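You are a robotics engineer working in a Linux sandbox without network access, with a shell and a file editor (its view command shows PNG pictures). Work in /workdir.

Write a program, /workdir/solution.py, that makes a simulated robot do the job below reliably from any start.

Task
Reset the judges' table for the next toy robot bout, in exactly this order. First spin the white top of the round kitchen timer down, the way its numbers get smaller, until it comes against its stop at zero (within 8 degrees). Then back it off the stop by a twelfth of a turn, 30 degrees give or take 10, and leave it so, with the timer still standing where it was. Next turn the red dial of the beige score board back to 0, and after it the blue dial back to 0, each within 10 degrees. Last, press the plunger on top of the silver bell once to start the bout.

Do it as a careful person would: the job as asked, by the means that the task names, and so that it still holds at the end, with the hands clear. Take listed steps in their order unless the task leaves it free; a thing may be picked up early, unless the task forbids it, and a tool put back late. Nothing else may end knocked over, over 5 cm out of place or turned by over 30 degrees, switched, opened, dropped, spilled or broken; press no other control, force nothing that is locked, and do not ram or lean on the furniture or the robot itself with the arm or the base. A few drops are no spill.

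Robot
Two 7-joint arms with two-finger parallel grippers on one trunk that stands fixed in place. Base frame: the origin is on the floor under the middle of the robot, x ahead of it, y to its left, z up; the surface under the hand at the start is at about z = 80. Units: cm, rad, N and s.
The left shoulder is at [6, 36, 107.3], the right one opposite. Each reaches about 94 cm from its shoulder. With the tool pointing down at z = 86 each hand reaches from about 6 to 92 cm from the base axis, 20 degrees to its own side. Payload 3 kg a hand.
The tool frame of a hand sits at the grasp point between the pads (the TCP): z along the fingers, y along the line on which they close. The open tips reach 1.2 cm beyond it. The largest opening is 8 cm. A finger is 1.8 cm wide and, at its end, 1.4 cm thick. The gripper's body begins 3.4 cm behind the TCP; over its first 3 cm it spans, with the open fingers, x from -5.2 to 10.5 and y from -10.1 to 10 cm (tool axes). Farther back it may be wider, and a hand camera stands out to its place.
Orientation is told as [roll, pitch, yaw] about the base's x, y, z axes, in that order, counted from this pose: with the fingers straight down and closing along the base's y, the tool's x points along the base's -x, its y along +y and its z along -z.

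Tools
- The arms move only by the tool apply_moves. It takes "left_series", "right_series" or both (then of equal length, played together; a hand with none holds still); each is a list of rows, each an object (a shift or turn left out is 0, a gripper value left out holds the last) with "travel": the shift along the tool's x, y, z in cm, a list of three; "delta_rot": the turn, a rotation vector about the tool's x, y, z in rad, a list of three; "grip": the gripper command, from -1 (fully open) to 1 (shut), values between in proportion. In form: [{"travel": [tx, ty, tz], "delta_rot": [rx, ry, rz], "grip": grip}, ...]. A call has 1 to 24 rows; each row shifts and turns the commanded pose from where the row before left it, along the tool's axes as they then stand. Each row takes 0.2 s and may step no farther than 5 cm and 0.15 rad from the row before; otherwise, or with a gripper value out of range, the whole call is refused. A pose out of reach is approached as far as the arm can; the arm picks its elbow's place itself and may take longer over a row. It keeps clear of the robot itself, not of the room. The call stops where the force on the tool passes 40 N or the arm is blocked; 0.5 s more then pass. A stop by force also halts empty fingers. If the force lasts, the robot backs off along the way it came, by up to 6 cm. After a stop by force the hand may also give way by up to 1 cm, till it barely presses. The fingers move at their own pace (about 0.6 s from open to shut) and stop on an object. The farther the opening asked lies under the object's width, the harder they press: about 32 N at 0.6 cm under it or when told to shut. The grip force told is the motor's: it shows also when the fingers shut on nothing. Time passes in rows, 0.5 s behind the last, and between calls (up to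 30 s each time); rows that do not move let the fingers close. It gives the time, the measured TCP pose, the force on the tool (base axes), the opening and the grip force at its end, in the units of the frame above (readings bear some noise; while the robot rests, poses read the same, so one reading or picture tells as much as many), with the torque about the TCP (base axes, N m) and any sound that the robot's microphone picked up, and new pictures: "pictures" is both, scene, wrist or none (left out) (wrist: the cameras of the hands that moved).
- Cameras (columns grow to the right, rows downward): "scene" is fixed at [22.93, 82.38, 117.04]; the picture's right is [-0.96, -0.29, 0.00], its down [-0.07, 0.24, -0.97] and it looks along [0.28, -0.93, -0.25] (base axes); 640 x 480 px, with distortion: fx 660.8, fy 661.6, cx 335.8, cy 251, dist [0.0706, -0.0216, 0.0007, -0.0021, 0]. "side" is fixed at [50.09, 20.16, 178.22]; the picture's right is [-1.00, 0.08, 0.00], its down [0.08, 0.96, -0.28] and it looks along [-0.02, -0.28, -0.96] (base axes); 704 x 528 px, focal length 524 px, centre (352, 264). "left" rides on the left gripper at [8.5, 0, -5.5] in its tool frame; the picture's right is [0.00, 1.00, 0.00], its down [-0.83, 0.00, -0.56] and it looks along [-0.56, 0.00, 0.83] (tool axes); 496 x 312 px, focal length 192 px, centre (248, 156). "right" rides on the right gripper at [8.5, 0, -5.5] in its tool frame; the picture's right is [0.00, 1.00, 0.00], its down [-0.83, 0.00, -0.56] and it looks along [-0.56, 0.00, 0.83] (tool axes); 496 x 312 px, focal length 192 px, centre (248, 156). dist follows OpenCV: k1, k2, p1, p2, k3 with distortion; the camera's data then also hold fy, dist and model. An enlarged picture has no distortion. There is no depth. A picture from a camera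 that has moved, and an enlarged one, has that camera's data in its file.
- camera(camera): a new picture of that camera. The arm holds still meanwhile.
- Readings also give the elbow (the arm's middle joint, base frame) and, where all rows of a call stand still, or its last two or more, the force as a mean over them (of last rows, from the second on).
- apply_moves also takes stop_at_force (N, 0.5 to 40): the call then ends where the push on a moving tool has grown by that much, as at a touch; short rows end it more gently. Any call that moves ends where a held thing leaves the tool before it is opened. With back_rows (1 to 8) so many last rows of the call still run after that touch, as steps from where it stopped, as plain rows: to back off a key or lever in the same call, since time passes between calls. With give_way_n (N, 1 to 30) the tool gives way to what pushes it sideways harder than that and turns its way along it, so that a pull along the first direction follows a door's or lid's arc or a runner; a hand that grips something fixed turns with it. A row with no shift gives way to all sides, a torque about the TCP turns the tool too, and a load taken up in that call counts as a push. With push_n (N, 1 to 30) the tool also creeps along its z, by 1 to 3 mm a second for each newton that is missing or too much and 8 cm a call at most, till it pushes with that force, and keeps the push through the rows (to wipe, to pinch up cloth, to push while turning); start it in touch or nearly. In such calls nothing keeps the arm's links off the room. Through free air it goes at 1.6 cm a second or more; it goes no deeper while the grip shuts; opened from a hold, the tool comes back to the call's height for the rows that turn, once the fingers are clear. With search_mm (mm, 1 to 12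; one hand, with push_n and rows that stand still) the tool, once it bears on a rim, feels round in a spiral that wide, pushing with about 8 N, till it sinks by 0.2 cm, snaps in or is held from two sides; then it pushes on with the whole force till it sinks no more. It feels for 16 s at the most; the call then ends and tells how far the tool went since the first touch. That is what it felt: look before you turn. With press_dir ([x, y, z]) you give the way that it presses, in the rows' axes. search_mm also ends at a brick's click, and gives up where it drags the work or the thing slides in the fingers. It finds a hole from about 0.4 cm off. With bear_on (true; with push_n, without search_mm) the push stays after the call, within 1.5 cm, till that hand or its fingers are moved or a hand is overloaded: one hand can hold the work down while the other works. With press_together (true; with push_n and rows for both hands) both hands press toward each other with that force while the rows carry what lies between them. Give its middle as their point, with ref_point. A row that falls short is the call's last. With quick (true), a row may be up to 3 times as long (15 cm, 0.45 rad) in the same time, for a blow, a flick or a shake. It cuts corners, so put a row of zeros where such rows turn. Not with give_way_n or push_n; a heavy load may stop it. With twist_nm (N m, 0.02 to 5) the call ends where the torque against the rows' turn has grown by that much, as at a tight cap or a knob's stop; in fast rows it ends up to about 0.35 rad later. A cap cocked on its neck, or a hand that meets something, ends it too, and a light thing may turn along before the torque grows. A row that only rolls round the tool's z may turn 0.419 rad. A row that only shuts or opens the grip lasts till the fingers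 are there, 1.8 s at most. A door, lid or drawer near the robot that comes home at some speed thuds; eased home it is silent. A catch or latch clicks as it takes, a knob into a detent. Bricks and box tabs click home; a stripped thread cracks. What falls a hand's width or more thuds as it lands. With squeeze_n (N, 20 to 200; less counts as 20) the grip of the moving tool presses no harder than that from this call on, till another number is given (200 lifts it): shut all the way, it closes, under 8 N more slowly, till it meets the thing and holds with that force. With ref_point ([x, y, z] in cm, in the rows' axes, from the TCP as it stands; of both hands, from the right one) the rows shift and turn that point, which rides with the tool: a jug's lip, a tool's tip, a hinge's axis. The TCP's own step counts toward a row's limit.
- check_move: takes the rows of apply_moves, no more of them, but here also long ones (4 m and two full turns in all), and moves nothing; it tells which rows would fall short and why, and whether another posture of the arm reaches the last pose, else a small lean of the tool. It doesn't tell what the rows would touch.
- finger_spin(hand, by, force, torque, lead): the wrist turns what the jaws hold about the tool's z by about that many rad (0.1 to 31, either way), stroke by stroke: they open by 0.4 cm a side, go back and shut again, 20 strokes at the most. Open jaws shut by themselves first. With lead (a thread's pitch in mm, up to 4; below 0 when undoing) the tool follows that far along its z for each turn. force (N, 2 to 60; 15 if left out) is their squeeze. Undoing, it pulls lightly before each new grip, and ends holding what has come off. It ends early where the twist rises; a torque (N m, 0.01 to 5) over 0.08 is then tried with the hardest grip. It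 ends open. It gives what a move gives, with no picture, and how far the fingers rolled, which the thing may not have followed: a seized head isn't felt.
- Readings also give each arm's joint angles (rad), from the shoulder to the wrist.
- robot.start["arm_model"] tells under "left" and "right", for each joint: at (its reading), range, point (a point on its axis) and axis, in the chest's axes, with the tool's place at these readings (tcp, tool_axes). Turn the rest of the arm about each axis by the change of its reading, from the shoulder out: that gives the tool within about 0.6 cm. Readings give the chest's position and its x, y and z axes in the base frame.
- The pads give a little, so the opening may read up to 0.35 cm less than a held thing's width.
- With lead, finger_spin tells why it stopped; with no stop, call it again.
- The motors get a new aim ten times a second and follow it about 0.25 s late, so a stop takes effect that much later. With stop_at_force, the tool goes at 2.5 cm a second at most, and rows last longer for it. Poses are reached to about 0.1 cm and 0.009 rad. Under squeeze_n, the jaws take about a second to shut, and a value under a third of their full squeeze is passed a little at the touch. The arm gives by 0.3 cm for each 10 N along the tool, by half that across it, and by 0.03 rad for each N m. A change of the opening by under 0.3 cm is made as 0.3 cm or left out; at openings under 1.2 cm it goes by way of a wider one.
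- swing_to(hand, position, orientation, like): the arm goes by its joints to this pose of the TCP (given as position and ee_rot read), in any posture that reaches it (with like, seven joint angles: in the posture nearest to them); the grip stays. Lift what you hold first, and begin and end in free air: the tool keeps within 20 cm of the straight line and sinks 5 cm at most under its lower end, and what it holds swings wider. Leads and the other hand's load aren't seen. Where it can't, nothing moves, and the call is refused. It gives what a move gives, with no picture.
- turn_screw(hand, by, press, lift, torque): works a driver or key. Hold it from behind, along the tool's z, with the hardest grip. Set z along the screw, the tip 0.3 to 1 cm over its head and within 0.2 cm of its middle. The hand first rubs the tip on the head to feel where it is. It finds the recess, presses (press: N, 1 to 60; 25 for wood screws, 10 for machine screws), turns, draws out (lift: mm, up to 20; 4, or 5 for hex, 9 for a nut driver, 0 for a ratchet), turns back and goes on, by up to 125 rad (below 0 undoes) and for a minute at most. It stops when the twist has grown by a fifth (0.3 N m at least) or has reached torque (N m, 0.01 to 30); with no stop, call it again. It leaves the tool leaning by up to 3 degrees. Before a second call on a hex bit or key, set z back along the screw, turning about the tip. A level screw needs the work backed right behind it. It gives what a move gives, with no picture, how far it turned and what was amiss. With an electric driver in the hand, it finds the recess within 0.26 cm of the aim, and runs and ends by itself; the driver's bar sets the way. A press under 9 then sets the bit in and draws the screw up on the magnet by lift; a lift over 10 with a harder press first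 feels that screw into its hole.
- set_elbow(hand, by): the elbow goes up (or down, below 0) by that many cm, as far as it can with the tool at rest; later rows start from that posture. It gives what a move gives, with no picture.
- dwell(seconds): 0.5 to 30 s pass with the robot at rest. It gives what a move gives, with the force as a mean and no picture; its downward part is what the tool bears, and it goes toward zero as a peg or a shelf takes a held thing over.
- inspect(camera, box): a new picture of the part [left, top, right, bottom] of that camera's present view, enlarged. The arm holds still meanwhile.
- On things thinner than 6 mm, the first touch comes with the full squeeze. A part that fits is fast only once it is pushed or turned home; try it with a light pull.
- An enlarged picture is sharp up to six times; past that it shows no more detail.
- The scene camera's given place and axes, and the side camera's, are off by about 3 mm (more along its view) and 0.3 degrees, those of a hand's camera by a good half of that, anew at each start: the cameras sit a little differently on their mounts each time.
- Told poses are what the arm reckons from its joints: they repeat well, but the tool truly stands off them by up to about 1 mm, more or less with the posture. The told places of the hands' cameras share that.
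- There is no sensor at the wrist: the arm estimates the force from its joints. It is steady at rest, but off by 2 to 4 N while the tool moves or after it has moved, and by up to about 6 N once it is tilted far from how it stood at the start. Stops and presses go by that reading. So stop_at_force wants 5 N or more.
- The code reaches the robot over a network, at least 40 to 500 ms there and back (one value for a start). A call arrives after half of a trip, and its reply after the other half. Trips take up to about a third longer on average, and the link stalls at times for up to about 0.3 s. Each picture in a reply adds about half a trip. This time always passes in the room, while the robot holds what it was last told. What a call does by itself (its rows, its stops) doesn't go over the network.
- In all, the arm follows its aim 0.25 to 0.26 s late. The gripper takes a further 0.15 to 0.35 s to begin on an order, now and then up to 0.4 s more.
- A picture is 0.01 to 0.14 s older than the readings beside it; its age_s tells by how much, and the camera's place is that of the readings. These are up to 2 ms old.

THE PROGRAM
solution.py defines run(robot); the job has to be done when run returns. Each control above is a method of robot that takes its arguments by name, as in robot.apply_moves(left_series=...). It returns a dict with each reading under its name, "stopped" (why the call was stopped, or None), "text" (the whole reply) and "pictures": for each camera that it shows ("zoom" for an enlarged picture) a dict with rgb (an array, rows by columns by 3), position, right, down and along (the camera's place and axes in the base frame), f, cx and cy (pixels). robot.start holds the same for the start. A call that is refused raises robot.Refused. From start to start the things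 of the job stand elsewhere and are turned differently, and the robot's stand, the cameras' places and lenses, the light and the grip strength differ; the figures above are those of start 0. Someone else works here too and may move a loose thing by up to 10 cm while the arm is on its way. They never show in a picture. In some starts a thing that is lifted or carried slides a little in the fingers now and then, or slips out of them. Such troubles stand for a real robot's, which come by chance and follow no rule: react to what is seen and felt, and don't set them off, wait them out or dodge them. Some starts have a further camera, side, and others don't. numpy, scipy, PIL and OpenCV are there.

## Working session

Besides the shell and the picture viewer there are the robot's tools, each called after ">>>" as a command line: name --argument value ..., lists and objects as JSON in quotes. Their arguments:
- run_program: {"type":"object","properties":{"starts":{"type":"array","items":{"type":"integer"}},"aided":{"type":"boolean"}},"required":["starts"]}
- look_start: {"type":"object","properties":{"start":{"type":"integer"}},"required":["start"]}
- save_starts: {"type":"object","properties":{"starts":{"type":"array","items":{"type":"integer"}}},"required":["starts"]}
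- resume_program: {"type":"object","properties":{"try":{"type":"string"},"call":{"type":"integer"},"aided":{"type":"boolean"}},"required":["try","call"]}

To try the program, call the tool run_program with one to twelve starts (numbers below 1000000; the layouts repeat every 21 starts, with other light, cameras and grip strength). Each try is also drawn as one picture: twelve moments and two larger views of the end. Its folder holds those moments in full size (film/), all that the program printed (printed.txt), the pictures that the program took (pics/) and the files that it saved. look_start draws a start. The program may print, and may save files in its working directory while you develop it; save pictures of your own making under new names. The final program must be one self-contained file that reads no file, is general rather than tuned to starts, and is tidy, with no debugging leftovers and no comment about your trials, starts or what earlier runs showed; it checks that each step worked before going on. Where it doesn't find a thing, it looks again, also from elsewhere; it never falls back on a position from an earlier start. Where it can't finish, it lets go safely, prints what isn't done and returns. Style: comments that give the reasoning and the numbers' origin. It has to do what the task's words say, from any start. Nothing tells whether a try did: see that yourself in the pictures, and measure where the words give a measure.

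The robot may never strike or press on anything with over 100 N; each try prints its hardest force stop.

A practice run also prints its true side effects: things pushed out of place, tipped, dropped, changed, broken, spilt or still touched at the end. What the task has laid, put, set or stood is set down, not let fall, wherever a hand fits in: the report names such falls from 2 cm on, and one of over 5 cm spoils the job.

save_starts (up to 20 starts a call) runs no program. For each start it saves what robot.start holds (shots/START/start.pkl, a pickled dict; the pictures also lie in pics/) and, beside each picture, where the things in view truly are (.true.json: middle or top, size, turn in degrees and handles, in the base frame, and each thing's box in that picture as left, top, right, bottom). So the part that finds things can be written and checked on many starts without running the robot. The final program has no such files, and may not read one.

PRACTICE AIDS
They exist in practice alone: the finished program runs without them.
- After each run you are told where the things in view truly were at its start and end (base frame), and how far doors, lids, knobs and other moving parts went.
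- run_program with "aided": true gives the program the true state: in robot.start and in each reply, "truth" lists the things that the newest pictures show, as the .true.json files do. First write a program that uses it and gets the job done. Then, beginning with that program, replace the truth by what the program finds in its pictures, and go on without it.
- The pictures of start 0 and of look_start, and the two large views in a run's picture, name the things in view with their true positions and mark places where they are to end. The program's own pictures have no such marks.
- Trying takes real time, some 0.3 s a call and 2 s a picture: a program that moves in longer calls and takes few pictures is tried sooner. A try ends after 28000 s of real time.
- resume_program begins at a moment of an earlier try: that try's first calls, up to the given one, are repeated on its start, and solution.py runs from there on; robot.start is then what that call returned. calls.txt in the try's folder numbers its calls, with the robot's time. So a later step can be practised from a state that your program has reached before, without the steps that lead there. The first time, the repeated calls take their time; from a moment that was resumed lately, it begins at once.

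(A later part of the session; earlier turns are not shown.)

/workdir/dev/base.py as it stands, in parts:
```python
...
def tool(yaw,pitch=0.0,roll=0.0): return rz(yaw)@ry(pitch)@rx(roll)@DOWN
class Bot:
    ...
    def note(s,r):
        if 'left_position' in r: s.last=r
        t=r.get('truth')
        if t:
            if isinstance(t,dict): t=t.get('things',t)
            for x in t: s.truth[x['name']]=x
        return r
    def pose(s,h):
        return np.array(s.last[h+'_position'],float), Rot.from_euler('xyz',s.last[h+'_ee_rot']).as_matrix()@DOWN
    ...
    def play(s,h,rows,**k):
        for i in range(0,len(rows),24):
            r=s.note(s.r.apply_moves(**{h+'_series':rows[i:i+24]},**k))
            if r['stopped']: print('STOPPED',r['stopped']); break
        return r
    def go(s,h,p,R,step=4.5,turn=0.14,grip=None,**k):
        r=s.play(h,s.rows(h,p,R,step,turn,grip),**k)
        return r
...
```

>>> run_program --starts '[4]' --aided true

```text
start 4: the program ran to its end; ended at 107 s after 98 calls; force stops 0; side effects: none; picture: runs/007_start4/film.png
truly, at the start (base frame, cm): dial middle [45.7, 9.9, 84.8], turned to 119.3 degrees (shut 0.0, open 355.0); red score dial middle [63.2, -6.7, 81.7], turned to 80.0 degrees (shut 0.0, open 200.0); blue score dial middle [63.9, -15.7, 81.7], turned to 40.0 degrees (shut 0.0, open 200.0); bell plunger middle [44.0, -5.4, 86.1], slid to -0.0 (shut 0.0, open 0.6); trophy cup middle [59.2, 17.2, 85.3], turned -95.0 degrees; blue armour brick middle [58.0, 38.3, 84.2], turned 15.0 degrees; kitchen timer middle [45.7, 9.9, 81.7], turned 51.0 degrees; white flipper toy robot rear wheels middle [58.4, 38.4, 81.1], turned to -0.0 degrees (shut 0.0, open 360.0); white flipper toy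 robot middle [62.0, 39.4, 81.9], turned 15.0 degrees; grey scoop of the white robot middle [63.6, 39.8, 82.4], turned to -0.0 degrees (shut 0.0, open 70.0); white flipper toy robot front wheels middle [62.7, 39.6, 81.1], turned to -0.0 degrees (shut 0.0, open 360.0); sponge middle [75.6, 43.3, 81.6]; bout bell middle [44.0, -5.4, 82.6], turned -85.0 degrees; index card middle [78.0, -9.7, 80.0], turned -82.0 degrees; rubber stamp middle [90.4, 10.4, 83.8], turned -77.0 degrees; marker pen middle [85.1, 1.5, 80.9], turned -3.0 degrees
truly, at the end (base frame, cm): dial middle [46.1, 9.6, 84.8], turned to 33.0 degrees (shut 0.0, open 355.0); red score dial middle [63.0, -6.6, 81.7], turned to 2.0 degrees (shut 0.0, open 200.0); blue score dial middle [63.7, -15.7, 81.7], turned to 1.7 degrees (shut 0.0, open 200.0); bell plunger middle [44.0, -5.4, 86.1], slid to -0.0 (shut 0.0, open 0.6); bout bell middle [44.0, -5.4, 82.6], turned -85.0 degrees; kitchen timer middle [46.1, 9.6, 81.7], turned 50.0 degrees; blue armour brick middle [58.0, 38.3, 84.2], turned 15.0 degrees; white flipper toy robot rear wheels middle [58.4, 38.4, 81.1], turned to -0.0 degrees (shut 0.0, open 360.0); white flipper toy robot middle [62.0, 39.4, 81.9], turned 15.0 degrees; grey scoop of the white robot middle [63.6, 39.8, 82.4], turned to -0.0 degrees (shut 0.0, open 70.0); white flipper toy robot front wheels middle [62.7, 39.6, 81.1], turned to -0.0 degrees (shut 0.0, open 360.0); trophy cup middle [59.2, 17.2, 85.3], turned -95.0 degrees; index card middle [78.0, -9.7, 80.0], turned -82.0 degrees; sponge middle [75.6, 43.3, 81.6]; marker pen middle [85.1, 1.5, 80.9], turned -3.0 degrees
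truly, parts that move: dial turns from 0 (shut) to 355 (open) degrees: 119.3 at the start, 14.9 to 119.3 on the way, 33 at the end; red score dial turns from 0 (shut) to 200 (open) degrees: 80 at the start, 0.5 to 80 on the way, 2 at the end; blue score dial turns from 0 (shut) to 200 (open) degrees: 40 at the start, 0 to 40 on the way, 1.7 at the end; bell plunger slides from 0 (shut) to 6 (open) mm: -0 at the start, -0 to 6 on the way, -0 at the end; white flipper toy robot rear wheels turns from 0 (shut) to 360 (open) degrees: -0 at the start, -0 to -0 on the way, -0 at the end; grey scoop of the white robot turns from 0 (shut) to 70 (open) degrees: -0 at the start, -0 to -0 on the way, -0 at the end; white flipper toy robot front wheels turns from 0 (shut) to 360 (open) degrees: -0 at the start, -0 to -0 on the way, -0 at the end
3, -0.939, 0.888, -0.939]
 t None dial 36.3 timer [46.1, 9.6, 81.7] 50.0 0 red 2.0 blue 1.7
["right joints allow a turn about the tool's z of: [4.189, -2.793]", 'stopped in row 2 (right hand): the torque grew by the amount asked; the commanded pose is now the measured one', 'stopped', 'text', "right joints allow a turn about the tool's z of", 'stopped in row 2 (right hand)', 'truth', 'pictures']
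open t 75.3 [63.76, -15.91, 82.78] [0.002, 0.002, 1.841] F [0.9, -0.4, 2.3] M [0.06, -0.01, 0.22] open 3.98 0.1 q [-0.546, 0.871, 0.955, 1.913, -0.939, 0.888, -0.939]
 t None dial 36.1 timer [46.1, 9.6, 81.7] 50.0 0 red 2.0 blue 1.7
over bell t 82.0 [43.96, -5.23, 88.1] [0.003, 0.003, 0.005] F [1.0, -1.0, -1.2] M [0.14, 0.01, 0.08] open 0.0 10.8 q [-0.379, 0.311, 1.019, 2.419, -0.464, 0.609, 1.004]
[43.99, -5.29, 88.04] [1.02, -0.96, -1.28] ["right joints allow a turn about the tool's z of: [1.222, -5.061]", 'stopped']
-0.0
[44.0, -5.31, 87.86] [0.72, -1.15, -1.53] ["right joints allow a turn about the tool's z of: [1.222, -5.061]", 'stopped']
-0.0
[43.99, -5.3, 87.77] [0.84, -0.77, -1.25] ["right joints allow a turn about the tool's z of: [1.222, -5.061]", 'stopped']
-0.0
[44.0, -5.3, 87.66] [0.91, -0.95, -1.42] ["right joints allow a turn about the tool's z of: [1.222, -5.061]", 'stopped']
-0.0
[44.0, -5.29, 87.53] [1.08, -1.47, -0.53] ["right joints allow a turn about the tool's z of: [1.222, -5.061]", 'stopped']
0.12
[43.99, -5.3, 87.43] [1.17, -1.48, -0.12] ["right joints allow a turn about the tool's z of: [1.222, -5.061]", 'stopped']
0.23
[44.01, -5.3, 87.34] [1.24, -1.48, 0.47] ["right joints allow a turn about the tool's z of: [1.222, -5.061]", 'stopped']
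0.32
[44.01, -5.3, 87.19] [1.53, -1.98, 1.01] ["right joints allow a turn about the tool's z of: [1.222, -5.061]", 'heard: click', 'stopped', 'text']
0.46
[44.0, -5.3, 87.11] [1.56, -2.12, 1.27] ["right joints allow a turn about the tool's z of: [1.222, -5.061]", 'stopped']
0.54
[44.0, -5.29, 87.06] [1.06, -2.86, 3.95] ["right joints allow a turn about the tool's z of: [1.222, -5.061]", 'stopped']
0.6
[44.0, -5.29, 87.03] [0.1, -4.24, 8.52] ["right joints allow a turn about the tool's z of: [1.222, -5.061]", 'stopped']
0.6
[44.0, -5.29, 87.03] [-0.62, -5.11, 11.85] ["right joints allow a turn about the tool's z of: [1.222, -5.061]", 'stopped']
0.6
["right joints allow a turn about the tool's z of: [2.094, -4.189]", 'stopped', 'text', "right joints allow a turn about the tool's z of", 'truth', 'pictures']
```

```bash
cd /workdir; grep -vE "^zoom" runs/007_start4/printed.txt | sed -E "s/\"(left|right) joints allow[^\"]*\",?//g; s/ q \[.*//; s/'stopped', 'text',//; s/'truth', 'pictures'//" | cut -c1-200 | head -75
python3 - <<'E'
import pickle,numpy as np,cv2
S=pickle.load(open('runs/007_start4/geo.pkl','rb'))
f=lambda k:S[k]['rgb'][...,::-1]
cv2.imwrite('dev/t.png',np.vstack([np.hstack([f('knob0'),f('knob1'),f('knob2')]),np.hstack([f('board0'),f('board1'),f('stop')])]))
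E
```

```text
start t None dial 119.3 timer [45.7, 9.9, 81.7] 51.0 0 red 80.0 blue 40.0
above t None dial 118.9 timer [45.7, 9.9, 81.7] 51.0 0 red 80.0 blue 40.0
shut t 7.8 [45.7, 9.96, 85.03] [0.0, -0.002, -1.401] F [-1.4, -1.0, 0.2] M [0.15, -0.16, 0.1] open 6.12 32.3
push t 10.1 [45.76, 9.84, 84.96] [0.007, -0.007, -1.4] F [0.3, -1.3, 12.2] M [0.12, -0.06, 0.08] open 6.12 32.2
 t None dial 118.6 timer [45.7, 9.9, 81.7] 50.0 0 red 80.0 blue 40.0
turn t 15.0 [45.88, 9.69, 84.85] [-0.003, -0.007, 0.278] F [0.5, -0.9, 19.5] M [-0.43, -0.05, 0.08] open 6.1 32.0
 t None dial 30.0 timer [45.9, 9.7, 81.7] 57.0 0 red 80.0 blue 40.0
[   ]
STOPPED stopped in row 9 (left hand): the torque grew by the amount asked; the commanded pose is now the measured one
turn t 19.3 [45.85, 9.68, 84.7] [-0.003, 0.002, 0.609] F [-1.0, 1.8, 0.7] M [-0.13, -0.07, -0.01] open 6.1 32.0
 t None dial 14.9 timer [45.8, 9.7, 81.7] 60.0 0 red 80.0 blue 40.0
[ 'stopped in row 9 (left hand): the torque grew by the amount asked; the commanded pose is now the measured one',   'stopped in row 9 (left hand)', ]
back t 22.4 [46.12, 9.52, 84.68] [-0.007, -0.005, -0.025] F [-1.9, 1.9, 19.8] M [-0.45, 0.07, 0.05] open 6.1 31.1
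 t None dial 41.2 timer [46.1, 9.5, 81.7] 50.0 0 red 80.0 blue 40.0
[   ]
unload t 23.8 [46.1, 9.56, 84.67] [-0.007, -0.009, -0.026] F [1.5, 0.9, 11.5] M [0.0, -0.26, 0.02] open 6.12 31.2
 t None dial 41.2 timer [46.1, 9.6, 81.7] 50.0 0 red 80.0 blue 40.0
open t 26.1 [46.07, 9.57, 84.67] [-0.007, -0.009, -0.026] F [-0.2, 1.1, 1.8] M [-0.06, -0.06, 0.09] open 7.99 0.1
 t None dial 41.0 timer [46.1, 9.6, 81.7] 50.0 0 red 80.0 blue 40.0
 t None dial 40.6 timer [46.1, 9.6, 81.7] 50.0 0 red 80.0 blue 40.0
view t 33.3 [67.81, -15.92, 85.93] [0.007, 0.594, 0.005] F [1.7, 0.5, 1.2] M [-0.09, -0.08, 0.23] open 7.99 0.1
view t 38.8 [59.33, -15.9, 87.6] [0.005, -0.548, -0.005] F [1.1, -0.9, 0.8] M [0.04, 0.18, 0.22] open 7.99 0.1
view t 44.1 [61.46, -19.61, 87.55] [-0.003, -0.555, 0.997] F [1.4, -0.7, 0.6] M [-0.17, 0.0, 0.19] open 7.99 0.1
down t 49.3 [62.98, -6.78, 82.77] [0.002, 0.002, 0.438] F [0.0, 0.2, 1.5] M [-0.1, -0.08, 0.15] open 4.01 0.0
shut t 51.1 [63.0, -6.84, 82.8] [0.002, 0.002, 0.447] F [0.7, -0.3, 1.3] M [-0.1, 0.0, 0.15] open 2.26 19.0
 t None dial 38.5 timer [46.1, 9.6, 81.7] 50.0 0 red 80.0 blue 40.0
turn t 52.8 [63.0, -6.84, 82.8] [0.002, 0.002, 0.791] F [1.8, -0.5, 1.5] M [-0.06, -0.01, 0.16] open 2.26 19.4
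 t None dial 38.3 timer [46.1, 9.6, 81.7] 50.0 0 red 60.3 blue 40.0
[   ]
turn t 54.6 [63.0, -6.84, 82.81] [0.0, 0.004, 1.14] F [2.2, 0.8, 0.9] M [0.03, 0.19, 0.16] open 2.26 19.4
 t None dial 38.2 timer [46.1, 9.6, 81.7] 50.0 0 red 40.4 blue 40.0
[ 'heard: click',   'heard', ]
turn t 56.4 [63.01, -6.84, 82.81] [0.0, 0.003, 1.49] F [2.5, 0.2, 0.0] M [0.0, 0.15, 0.17] open 2.26 19.3
 t None dial 38.0 timer [46.1, 9.6, 81.7] 50.0 0 red 20.2 blue 40.0
[   ]
turn t 58.1 [63.01, -6.85, 82.81] [0.0, -0.002, 1.834] F [1.8, 0.2, 0.9] M [-0.02, 0.12, 0.07] open 2.26 19.0
 t None dial 37.8 timer [46.1, 9.6, 81.7] 50.0 0 red 0.5 blue 40.0
[ 'heard: click',   'heard', ]
STOPPED stopped in row 2 (right hand): the torque grew by the amount asked; the commanded pose is now the measured one
over t 59.6 [63.02, -6.86, 82.83] [0.002, -0.002, 1.85] F [1.4, -0.8, 1.2] M [0.09, 0.05, 0.14] open 2.26 18.7
 t None dial 37.7 timer [46.1, 9.6, 81.7] 50.0 0 red 2.1 blue 40.0
[ 'stopped in row 2 (right hand): the torque grew by the amount asked; the commanded pose is now the measured one',   'stopped in row 2 (right hand)', ]
open t 61.4 [63.02, -6.86, 82.83] [0.002, -0.002, 1.852] F [1.2, -0.7, 1.1] M [0.06, 0.0, 0.16] open 3.96 0.0
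 t None dial 37.5 timer [46.1, 9.6, 81.7] 50.0 0 red 2.0 blue 40.0
down t 66.8 [63.78, -15.9, 82.75] [0.0, 0.0, 1.138] F [4.2, 0.3, 1.0] M [-0.1, 0.26, 0.22] open 3.96 0.0
shut t 68.6 [63.76, -15.9, 82.77] [0.0, 0.0, 1.138] F [4.1, 0.4, 1.1] M [-0.1, 0.23, 0.22] open 2.28 19.1
 t None dial 36.8 timer [46.1, 9.6, 81.7] 50.0 0 red 2.0 blue 40.0
turn t 70.3 [63.76, -15.9, 82.77] [0.0, 0.0, 1.489] F [0.2, 0.7, 0.3] M [-0.16, -0.03, 0.22] open 2.28 19.3
 t None dial 36.6 timer [46.1, 9.6, 81.7] 50.0 0 red 2.0 blue 19.9
[   ]
turn t 72.1 [63.76, -15.9, 82.77] [0.0, 0.001, 1.836] F [1.6, 0.1, 2.7] M [-0.02, 0.17, 0.21] open 2.28 19.2
 t None dial 36.4 timer [46.1, 9.6, 81.7] 50.0 0 red 2.0 blue 0.0
[ 'heard: click',   'heard', ]
STOPPED stopped in row 2 (right hand): the torque grew by the amount asked; the commanded pose is now the measured one
over t 73.5 [63.76, -15.9, 82.78] [0.002, 0.002, 1.841] F [1.3, -0.2, 2.3] M [0.08, 0.09, 0.24] open 2.28 18.6
 t None dial 36.3 timer [46.1, 9.6, 81.7] 50.0 0 red 2.0 blue 1.7
[ 'stopped in row 2 (right hand): the torque grew by the amount asked; the commanded pose is now the measured one',   'stopped in row 2 (right hand)', ]
open t 75.3 [63.76, -15.91, 82.78] [0.002, 0.002, 1.841] F [0.9, -0.4, 2.3] M [0.06, -0.01, 0.22] open 3.98 0.1
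 t None dial 36.1 timer [46.1, 9.6, 81.7] 50.0 0 red 2.0 blue 1.7
over bell t 82.0 [43.96, -5.23, 88.1] [0.003, 0.003, 0.005] F [1.0, -1.0, -1.2] M [0.14, 0.01, 0.08] open 0.0 10.8
[43.99, -5.29, 88.04] [1.02, -0.96, -1.28] [ 'stopped']
-0.0
[44.0, -5.31, 87.86] [0.72, -1.15, -1.53] [ 'stopped']
-0.0
[43.99, -5.3, 87.77] [0.84, -0.77, -1.25] [ 'stopped']
-0.0
[44.0, -5.3, 87.66] [0.91, -0.95, -1.42] [ 'stopped']
-0.0
[44.0, -5.29, 87.53] [1.08, -1.47, -0.53] [ 'stopped']
0.12
[43.99, -5.3, 87.43] [1.17, -1.48, -0.12] [ 'stopped']
0.23
[44.01, -5.3, 87.34] [1.24, -1.48, 0.47] [ 'stopped']
0.32
[44.01, -5.3, 87.19] [1.53, -1.98, 1.01] [ 'heard: click', 'stopped', 'text']
```

View /workdir/dev/t.png

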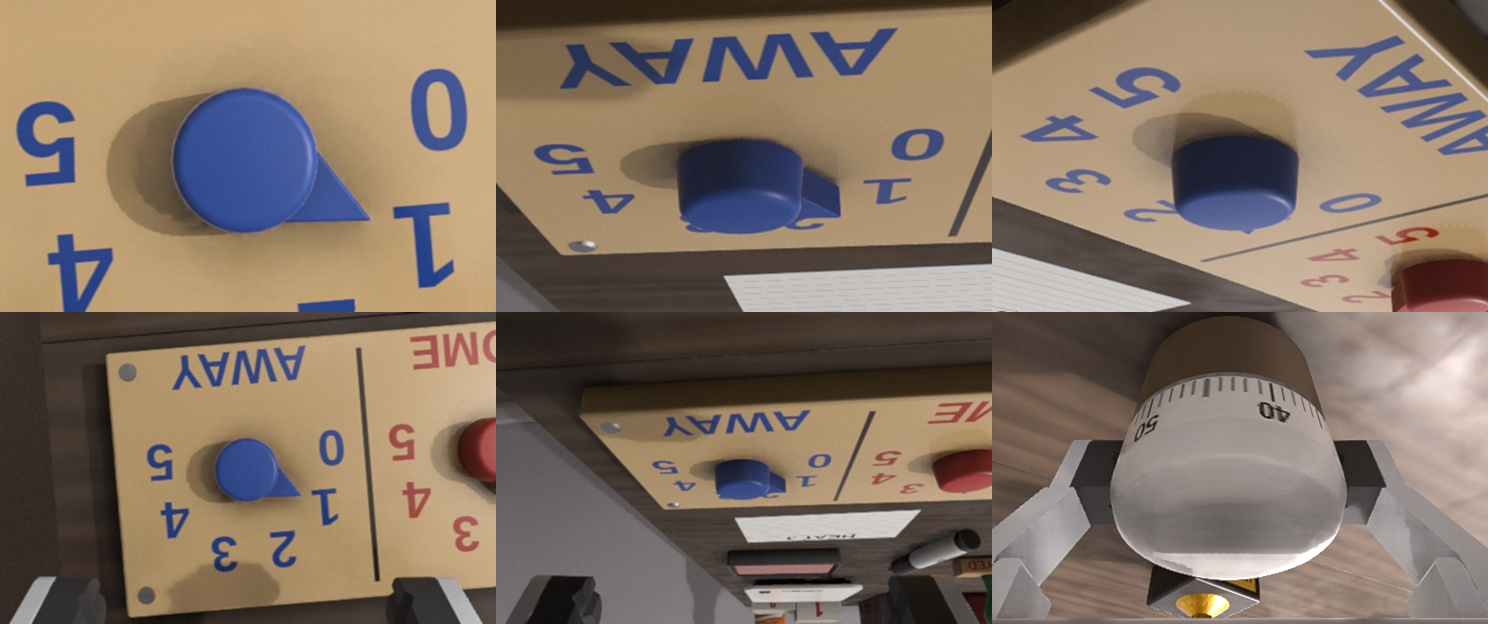

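```bash
cd /workdir; cat > dev/truth.py <<'E'
import json,glob,numpy as np,math
def truth(i):
    th={}
    for f in glob.glob(f'/workdir/shots/{i}/pics/*.true.json'):
        for t in json.load(open(f))['things']: th.setdefault(t['name'],t)
    return th
if __name__=='__main__':
  for i in range(21):
    th=truth(i); r=np.array(th['red score dial']['pivot'][:2]); b=np.array(th['blue score dial']['pivot'][:2])
    l=(r-b)/np.linalg.norm(r-b); u=np.array([l[1],-l[0]]); up=math.degrees(math.atan2(u[1],u[0]))
    f=lambda n:(np.round([(np.array(th[n]['centre'][:2])-r)@u,(np.array(th[n]['centre'][:2])-r)@l],1),round(th[n]['yaw']-up)) if n in th else None
    d=np.linalg.norm(np.array(th['trophy cup']['centre'][:2])-th['dial']['pivot'][:2]) if 'trophy cup' in th else 0
    print(i,round(np.linalg.norm(r-b),2),round(up,1),'trophy',f('trophy cup'),'timer',f('kitchen timer'),'bell',f('bout bell'),'t-t',round(d,1))
E
python3 dev/truth.py
```

```text
0 9.11 3.1 trophy (array([-1.8, 30.5]), -100) timer (array([-15.5,  36.9]), -141) bell (array([-18.8,   2.9]), -90) t-t 15.1
1 9.21 3.1 trophy (array([10.3, 12.9]), -100) timer (array([-14.8,  17.9]), 16) bell (array([-18.8,   2.8]), -90) t-t 25.7
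2 9.11 2.5 trophy (array([ 1.2, 12.9]), -101) timer (array([-24.8,  25.7]), 116) bell (array([-18.8,   2.9]), -91) t-t 29.0
3 9.14 -5.6 trophy (array([-1.7, 20.4]), -100) timer (array([-23.1,  27.7]), -122) bell (array([-18.8,   3. ]), -90) t-t 22.6
4 9.14 5.0 trophy (array([-1.7, 24.2]), -100) timer (array([-15.8,  18.2]), 46) bell (array([-18.8,   3.1]), -90) t-t 15.3
5 9.1 1.3 trophy (array([-2.1, 28.4]), -99) timer (array([-30.4,  50.6]), 116) bell (array([-18.8,   2.8]), -89) t-t 36.0
6 9.14 5.6 trophy (array([-1.8, 26.1]), -100) timer (array([-22.7,  50.5]), 24) bell (array([-18.8,   3. ]), -90) t-t 32.1
7 9.14 -5.0 trophy (array([-1.9, 23.1]), -100) timer (array([-27.6,  40.6]), 42) bell (array([-18.8,   2.9]), -90) t-t 31.0
8 9.14 5.6 trophy (array([ 2.8, 12.9]), -100) timer (array([-24.4,  41.3]), 124) bell (array([-18.8,   3. ]), -90) t-t 39.3
9 9.04 5.7 trophy (array([-1.8, 16.1]), -100) timer (array([-24.5,  42.6]), -110) bell (array([-18.8,   3. ]), -90) t-t 34.9
10 9.1 -1.3 trophy (array([-1.7, 18.8]), -100) timer (array([-33.7,  20.8]), -2) bell (array([-18.8,   3. ]), -90) t-t 32.0
11 9.06 -6.3 trophy None timer (array([-8.8, 20. ]), 59) bell (array([-18.8,   2.9]), -90) t-t 0
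12 9.14 5.0 trophy (array([ 6.3, 12.9]), -100) timer (array([-26. ,  28.2]), -95) bell (array([-18.8,   3. ]), -90) t-t 35.7
13 9.04 5.1 trophy (array([-1.7, 29.2]), -100) timer (array([-13.6,  29.6]), -52) bell (array([-18.7,   3. ]), -90) t-t 11.9
14 9.1 1.9 trophy (array([-1.6, 20.7]), -101) timer (array([-15.2,  32.3]), 37) bell (array([-18.7,   3.1]), -91) t-t 17.9
15 9.1 -0.6 trophy (array([-7.4, 13. ]), -100) timer (array([-21.6,  40. ]), -117) bell (array([-18.7,   3.1]), -90) t-t 30.5
16 9.14 5.0 trophy (array([10.5, 12.8]), -100) timer (array([-13.2,  40.3]), -64) bell (array([-18.7,   3. ]), -90) t-t 36.3
17 9.15 -6.3 trophy (array([-2. , 27.6]), -100) timer (array([-27.8,  55.4]), 9) bell (array([-18.8,   2.9]), -90) t-t 37.9
18 9.11 3.1 trophy (array([-8.5, 13. ]), -100) timer (array([-17.4,  36.4]), -31) bell (array([-18.8,   3.1]), -90) t-t 25.1
19 9.11 3.1 trophy (array([-1.8, 18.1]), -100) timer (array([-17.8,  28.6]), -164) bell (array([-18.8,   2.8]), -90) t-t 19.1
20 9.1 -0.6 trophy (array([-1.9,  9.8]), -99) timer (array([-19.6,  38.8]), -178) bell (array([-18.8,   2.9]), -89) t-t 34.0
```

```bash
cd /workdir; cat dev/base.py > solution.py; cat >> solution.py <<'E'
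def run(robot):
    b=Bot(robot); S={}
    def now():
        b.note(robot.camera(camera='left')); return b.truth['dial']['now']
    T=np.array(b.truth['dial']['pivot'])
    h='left'
    b.go(h,[T[0],T[1],96],tool(-1.0))
    def stroke(deg,per,press,sq,yaw0):
        now(); T=np.array(b.truth['dial']['pivot'])
        b.go(h,[T[0],T[1],88],tool(yaw0))
        b.go(h,[T[0],T[1],85.1],tool(yaw0),step=2)
        r=b.play(h,[{'grip':1}],squeeze_n=sq)
        a0=now(); y0=b.truth['kitchen timer']['yaw']
        n=int(math.ceil(abs(math.radians(deg))/per))
        rows=[{'travel':[0,0,press/2]}]*2+[{}]+[{'delta_rot':[0,0,math.radians(deg)/n]}]*n
        t0=b.last['time_s']
        r=b.play(h,rows); F=r['left_ft_force']; M=r['left_moment']; z=r['left_position'][2]; heard=r.get('heard'); yaw=r['left_ee_rot'][2]
        r=b.play(h,[{'travel':[0,0,-press]},{},{'grip':-1}])
        a1=now()
        print(f'deg {deg} per {per} press {press} sq {sq}: dial {a0}->{a1} d={a1-a0:.1f} hand {math.degrees(yaw0-yaw):.1f} base {b.truth["kitchen timer"]["yaw"]-y0} at {b.truth["kitchen timer"]["centre"]} F {F} M {M} z {z} heard {heard} {r.get("heard")} dt {b.last["time_s"]-t0:.1f}')
        p,R=b.pose(h); b.go(h,p+[0,0,3],R)
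    for per,press,sq in [(0.08,0.45,40),(0.2,0.45,40),(0.4,0.45,40),(0.2,0.25,40),(0.2,0.8,60),(0.2,0.45,25)]:
        stroke(-60,per,press,sq,-1.0); stroke(60,per,press,sq,0.0)
    stroke(-125,0.2,0.45,40,-1.4)
    stroke(38,0.2,0.45,40,0.0)
E
```

```text
(no output)
```

>>> run_program --starts '[7,10]' --aided true

```text
start 7: the program ran to its end; ended at 135 s after 127 calls; force stops 0; side effects: none; picture: runs/008_start7/film.png
truly, at the start (base frame, cm): dial middle [42.7, 26.5, 84.8], turned to 119.3 degrees (shut 0.0, open 355.0); red score dial middle [66.8, -16.3, 81.7], turned to 80.0 degrees (shut 0.0, open 200.0); blue score dial middle [65.9, -25.3, 81.7], turned to 40.0 degrees (shut 0.0, open 200.0); bell plunger middle [48.1, -11.9, 86.1], slid to -0.0 (shut 0.0, open 0.6); trophy cup middle [66.7, 6.8, 85.3], turned -105.0 degrees; blue armour brick middle [69.2, 29.0, 84.2], turned 5.0 degrees; kitchen timer middle [42.7, 26.5, 81.7], turned 37.0 degrees; white flipper toy robot rear wheels middle [69.6, 29.0, 81.1], turned to -0.0 degrees (shut 0.0, open 360.0); white flipper toy robot middle [73.2, 29.3, 81.9], turned 5.0 degrees; grey scoop of the white robot middle [74.9, 29.5, 82.4], turned to -0.0 degrees (shut 0.0, open 70.0); bout bell middle [48.1, -11.9, 82.6], turned -95.0 degrees; white flipper toy robot front wheels middle [73.9, 29.4, 81.1], turned to -0.0 degrees (shut 0.0, open 360.0); index card middle [80.9, -21.7, 80.0], turned -92.0 degrees; sponge middle [87.4, 30.9, 81.6]
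truly, at the end (base frame, cm): dial middle [42.3, 26.6, 84.8], turned to 27.1 degrees (shut 0.0, open 355.0); red score dial middle [66.8, -16.3, 81.7], turned to 80.0 degrees (shut 0.0, open 200.0); blue score dial middle [65.9, -25.3, 81.7], turned to 40.0 degrees (shut 0.0, open 200.0); bell plunger middle [48.1, -11.9, 86.1], slid to -0.0 (shut 0.0, open 0.6); kitchen timer middle [42.3, 26.6, 81.7], turned 39.0 degrees; blue armour brick middle [69.2, 29.0, 84.2], turned 5.0 degrees; white flipper toy robot rear wheels middle [69.6, 29.0, 81.1], turned to -0.0 degrees (shut 0.0, open 360.0); white flipper toy robot middle [73.2, 29.3, 81.9], turned 5.0 degrees; trophy cup middle [66.7, 6.8, 85.3], turned -105.0 degrees; white flipper toy robot front wheels middle [73.9, 29.4, 81.1], turned to -0.0 degrees (shut 0.0, open 360.0); bout bell middle [48.1, -11.9, 82.6], turned -95.0 degrees; grey scoop of the white robot middle [74.9, 29.5, 82.4], turned to -0.0 degrees (shut 0.0, open 70.0); index card middle [80.9, -21.7, 80.0], turned -92.0 degrees
truly, parts that move: dial turns from 0 (shut) to 355 (open) degrees: 119.3 at the start, 0 to 119.3 on the way, 27.1 at the end; red score dial turns from 0 (shut) to 200 (open) degrees: 80 at the start, 80 to 80 on the way, 80 at the end; blue score dial turns from 0 (shut) to 200 (open) degrees: 40 at the start, 40 to 40 on the way, 40 at the end; bell plunger slides from 0 (shut) to 6 (open) mm: -0 at the start, -0 to -0 on the way, -0 at the end; white flipper toy robot rear wheels turns from 0 (shut) to 360 (open) degrees: -0 at the start, -0 to -0 on the way, -0 at the end; grey scoop of the white robot turns from 0 (shut) to 70 (open) degrees: -0 at the start, -0 to -0 on the way, -0 at the end; white flipper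 toy robot front wheels turns from 0 (shut) to 360 (open) degrees: -0 at the start, -0 to -0 on the way, -0 at the end
deg -60 per 0.08 press 0.45 sq 40: dial 118.8->76.7 d=-42.1 hand -60.0 base 18.0 at [42.7, 26.5, 81.7] F [0.9, 2.0, 14.3] M [-0.16, 0.21, 0.05] z 84.96 heard None None dt 5.7
deg 60 per 0.08 press 0.45 sq 40: dial 76.3->112.5 d=36.2 hand 60.2 base -24.0 at [42.7, 26.5, 81.7] F [-2.9, 1.0, 13.0] M [-0.45, 0.42, 0.16] z 85.01 heard None None dt 5.9
deg -60 per 0.2 press 0.45 sq 40: dial 112.1->65.2 d=-46.9 hand -59.9 base 13.0 at [42.6, 26.5, 81.7] F [1.5, 0.8, 7.7] M [0.23, -0.1, -0.05] z 85.04 heard None None dt 4.3
deg 60 per 0.2 press 0.45 sq 40: dial 64.8->112.0 d=47.2 hand 59.9 base -12.0 at [42.6, 26.6, 81.7] F [-1.6, -1.3, 13.4] M [-0.21, 0.35, 0.06] z 85.09 heard None None dt 4.5
deg -60 per 0.4 press 0.45 sq 40: dial 111.7->60.1 d=-51.6 hand -60.0 base 9.0 at [42.6, 26.6, 81.7] F [0.8, -0.7, 10.9] M [0.36, -0.08, -0.09] z 85.11 heard None None dt 3.5
deg 60 per 0.4 press 0.45 sq 40: dial 59.7->106.9 d=47.2 hand 59.8 base -13.0 at [42.6, 26.6, 81.7] F [-1.6, 1.0, 12.3] M [-0.38, 0.07, 0.1] z 85.06 heard None None dt 3.7
deg -60 per 0.2 press 0.25 sq 40: dial 106.5->69.4 d=-37.1 hand -59.9 base 23.0 at [42.6, 26.6, 81.7] F [-0.2, 0.3, 6.7] M [-0.15, -0.04, 0.05] z 85.12 heard None None dt 4.3
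deg 60 per 0.2 press 0.25 sq 40: dial 69.0->102.7 d=33.7 hand 60.1 base -26.0 at [42.6, 26.5, 81.7] F [0.3, -0.8, 5.0] M [-0.06, 0.11, 0.04] z 85.07 heard None None dt 4.4
deg -60 per 0.2 press 0.8 sq 60: dial 102.3->45.1 d=-57.2 hand -59.9 base 3.0 at [42.6, 26.6, 81.7] F [-3.6, -0.9, 16.7] M [0.13, 0.01, 0.05] z 85.03 heard None None dt 4.1
deg 60 per 0.2 press 0.8 sq 60: dial 44.7->101.2 d=56.5 hand 60.0 base -3.0 at [42.6, 26.6, 81.7] F [-1.5, 0.2, 17.0] M [-0.05, -0.08, -0.01] z 84.95 heard None None dt 4.3
deg -60 per 0.2 press 0.45 sq 25: dial 100.8->53.5 d=-47.3 hand -59.9 base 12.0 at [42.4, 26.6, 81.7] F [-1.4, 1.9, 12.9] M [-0.17, -0.1, -0.01] z 85.01 heard None None dt 4.4
deg 60 per 0.2 press 0.45 sq 25: dial 53.0->98.3 d=45.3 hand 59.7 base -14.0 at [42.4, 26.6, 81.7] F [-0.2, -2.9, 9.4] M [-0.02, 0.09, 0.11] z 85.05 heard None None dt 4.2
deg -125 per 0.2 press 0.45 sq 40: dial 97.8->0.0 d=-97.8 hand -125.0 base 27.0 at [42.3, 26.6, 81.7] F [0.5, 0.5, 4.5] M [0.0, 0.06, 0.04] z 84.97 heard None None dt 5.3
deg 38 per 0.2 press 0.45 sq 40: dial -0.0->27.2 d=27.2 hand 37.4 base -10.0 at [42.3, 26.6, 81.7] F [0.7, -1.0, 9.5] M [-0.13, 0.14, -0.03] z 85.08 heard None None dt 3.9

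start 10: the program ran to its end; ended at 137 s after 127 calls; force stops 0; side effects: none; picture: runs/008_start10/film.png
truly, at the start (base frame, cm): dial middle [33.3, 2.4, 84.8], turned to 119.3 degrees (shut 0.0, open 355.0); red score dial middle [66.8, -19.0, 81.7], turned to 80.0 degrees (shut 0.0, open 200.0); blue score dial middle [66.4, -28.0, 81.7], turned to 40.0 degrees (shut 0.0, open 200.0); bell plunger middle [47.8, -15.7, 86.1], slid to -0.0 (shut 0.0, open 0.6); trophy cup middle [65.2, -0.3, 85.3], turned -101.0 degrees; blue armour brick middle [66.4, 26.3, 84.2], turned 9.0 degrees; grey scoop of the white robot middle [72.1, 27.2, 82.4], turned to -0.0 degrees (shut 0.0, open 70.0); white flipper toy robot middle [70.5, 27.0, 81.9], turned 9.0 degrees; white flipper toy robot rear wheels middle [66.8, 26.4, 81.1], turned to -0.0 degrees (shut 0.0, open 360.0); white flipper toy robot front wheels middle [71.2, 27.1, 81.1], turned to -0.0 degrees (shut 0.0, open 360.0); bout bell middle [47.8, -15.7, 82.6], turned -91.0 degrees; sponge middle [84.4, 29.4, 81.6]; rubber stamp middle [95.6, -4.9, 83.8], turned -83.0 degrees; marker pen middle [89.4, -13.2, 80.9], turned -9.0 degrees; kitchen timer middle [33.3, 2.4, 81.7], turned -3.0 degrees
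truly, at the end (base frame, cm): dial middle [33.0, 2.5, 84.8], turned to 69.3 degrees (shut 0.0, open 355.0); red score dial middle [66.8, -19.0, 81.7], turned to 80.0 degrees (shut 0.0, open 200.0); blue score dial middle [66.4, -28.0, 81.7], turned to 40.0 degrees (shut 0.0, open 200.0); bell plunger middle [47.8, -15.7, 86.1], slid to -0.0 (shut 0.0, open 0.6); kitchen timer middle [33.0, 2.5, 81.7], turned 35.0 degrees; bout bell middle [47.8, -15.7, 82.6], turned -91.0 degrees; trophy cup middle [65.2, -0.3, 85.3], turned -101.0 degrees; blue armour brick middle [66.4, 26.3, 84.2], turned 9.0 degrees; white flipper toy robot rear wheels middle [66.8, 26.4, 81.1], turned to -0.0 degrees (shut 0.0, open 360.0); white flipper toy robot middle [70.5, 27.0, 81.9], turned 9.0 degrees
truly, parts that move: dial turns from 0 (shut) to 355 (open) degrees: 119.3 at the start, 52.7 to 119.4 on the way, 69.3 at the end; red score dial turns from 0 (shut) to 200 (open) degrees: 80 at the start, 80 to 80 on the way, 80 at the end; blue score dial turns from 0 (shut) to 200 (open) degrees: 40 at the start, 40 to 40 on the way, 40 at the end; bell plunger slides from 0 (shut) to 6 (open) mm: -0 at the start, -0 to -0 on the way, -0 at the end; grey scoop of the white robot turns from 0 (shut) to 70 (open) degrees: -0 at the start, -0 to -0 on the way, -0 at the end; white flipper toy robot rear wheels turns from 0 (shut) to 360 (open) degrees: -0 at the start, -0 to -0 on the way, -0 at the end; white flipper toy robot front wheels turns from 0 (shut) to 360 (open) degrees: -0 at the start, -0 to -0 on the way, -0 at the end
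deg -60 per 0.08 press 0.45 sq 40: dial 118.6->91.6 d=-27.0 hand -60.1 base 33.0 at [33.3, 2.3, 81.7] F [-2.7, 1.0, 13.6] M [0.1, 0.11, -0.01] z 85.01 heard None None dt 5.8
deg 60 per 0.08 press 0.45 sq 40: dial 91.2->119.1 d=27.9 hand 60.0 base -32.0 at [33.2, 2.3, 81.7] F [-2.1, 0.7, 9.9] M [-0.14, -0.11, -0.09] z 85.06 heard None None dt 5.8
deg -60 per 0.2 press 0.45 sq 40: dial 118.7->87.0 d=-31.7 hand -60.0 base 28.0 at [33.2, 2.3, 81.7] F [-0.2, -0.2, 6.3] M [-0.03, 0.01, -0.2] z 84.99 heard None None dt 4.3
deg 60 per 0.2 press 0.45 sq 40: dial 86.7->118.5 d=31.8 hand 60.2 base -28.0 at [33.1, 2.3, 81.7] F [3.1, -1.6, 8.6] M [0.11, 0.38, -0.13] z 85.05 heard None None dt 4.4
deg -60 per 0.4 press 0.45 sq 40: dial 118.1->78.9 d=-39.2 hand -59.9 base 21.0 at [33.2, 2.3, 81.7] F [1.3, 0.5, 8.6] M [0.18, 0.11, -0.07] z 84.98 heard None None dt 3.7
deg 60 per 0.4 press 0.45 sq 40: dial 78.6->111.7 d=33.1 hand 59.7 base -27.0 at [33.2, 2.3, 81.7] F [1.8, 0.0, 6.0] M [0.02, 0.26, -0.02] z 85.0 heard None None dt 3.7
deg -60 per 0.2 press 0.25 sq 40: dial 111.3->87.8 d=-23.5 hand -60.2 base 36.0 at [33.2, 2.3, 81.7] F [-0.4, 1.4, 6.4] M [0.04, 0.09, -0.08] z 85.03 heard None None dt 4.3
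deg 60 per 0.2 press 0.25 sq 40: dial 87.4->105.4 d=18.0 hand 60.2 base -42.0 at [33.2, 2.3, 81.7] F [0.4, 0.5, 6.8] M [-0.05, 0.38, -0.23] z 84.99 heard None None dt 4.2
deg -60 per 0.2 press 0.8 sq 60: dial 105.0->55.2 d=-49.8 hand -59.7 base 9.0 at [33.2, 2.3, 81.7] F [0.7, 1.5, 14.9] M [0.31, 0.09, -0.1] z 84.9 heard None None dt 4.3
deg 60 per 0.2 press 0.8 sq 60: dial 55.0->107.0 d=52.0 hand 59.7 base -8.0 at [33.1, 2.3, 81.7] F [-0.9, -0.7, 16.5] M [-0.09, 0.48, 0.24] z 84.94 heard None None dt 4.4
deg -60 per 0.2 press 0.45 sq 25: dial 106.7->78.1 d=-28.6 hand -59.6 base 31.0 at [33.1, 2.4, 81.7] F [1.6, -0.5, 5.8] M [0.12, 0.22, -0.12] z 85.0 heard None None dt 4.3
deg 60 per 0.2 press 0.45 sq 25: dial 77.7->110.9 d=33.2 hand 59.6 base -27.0 at [33.1, 2.4, 81.7] F [0.1, -2.8, 7.0] M [0.14, 0.17, -0.08] z 85.05 heard None None dt 4.4
deg -125 per 0.2 press 0.45 sq 40: dial 110.5->53.2 d=-57.3 hand -125.2 base 64.0 at [33.0, 2.4, 81.7] F [0.9, 2.0, 6.9] M [0.06, 0.35, -0.04] z 84.9 heard None None dt 5.3
deg 38 per 0.2 press 0.45 sq 40: dial 52.7->69.4 d=16.7 hand 37.7 base -20.0 at [33.0, 2.5, 81.7] F [-0.3, 1.7, 12.3] M [-0.25, 0.26, -0.06] z 85.07 heard None None dt 3.9
```

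```bash
cd /workdir; cat dev/base.py > solution.py; cat >> solution.py <<'E'
def run(robot):
    b=Bot(robot); S={}
    def now():
        b.note(robot.camera(camera='left')); return b.truth['dial']['now']
    T=np.array(b.truth['dial']['pivot']); print(T)
    h='left'
    b.go(h,[T[0],T[1],96],tool(-1.0))
    def stroke(deg,per,press,push,yaw0):
        now(); T=np.array(b.truth['dial']['pivot'])
        b.go(h,[T[0],T[1],90],tool(yaw0))
        now(); T=np.array(b.truth['dial']['pivot'])
        b.go(h,[T[0],T[1],90],tool(yaw0))
        b.go(h,[T[0],T[1],85.2],tool(yaw0),step=2,stop_at_force=10)
        r=b.play(h,[{'grip':1}],squeeze_n=200); g=r['left_grip_force']
        a0=now(); y0=b.truth['kitchen timer']['yaw']
        n=int(math.ceil(abs(math.radians(deg))/per))
        r=b.play(h,[{'travel':[0,0,press/2]}]*2); F0=r['left_ft_force'][2]
        r=b.play(h,[{'delta_rot':[0,0,math.radians(deg)/n]}]*n,**({'push_n':push} if push else {})); F=r['left_ft_force'][2]; z=r['left_position'][2]; yaw=r['left_ee_rot'][2]
        r=b.play(h,[{'travel':[0,0,-press]},{},{'grip':-1}])
        a1=now()
        print(f'{deg} per {per} press {press} push {push} g {g}: d={a1-a0:.1f} hand {math.degrees(yaw0-yaw):.1f} base {b.truth["kitchen timer"]["yaw"]-y0} at {b.truth["kitchen timer"]["centre"][:2]} F {F0} {F} z {z}')
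        p,R=b.pose(h); b.go(h,p+[0,0,3],R)
    for per,press,push in [(0.2,1.0,0),(0.2,0.9,29),(0.35,0.9,29)]:
        stroke(-60,per,press,push,-1.0); stroke(60,per,press,push,0.0)
E
```

```text
(no output)
```

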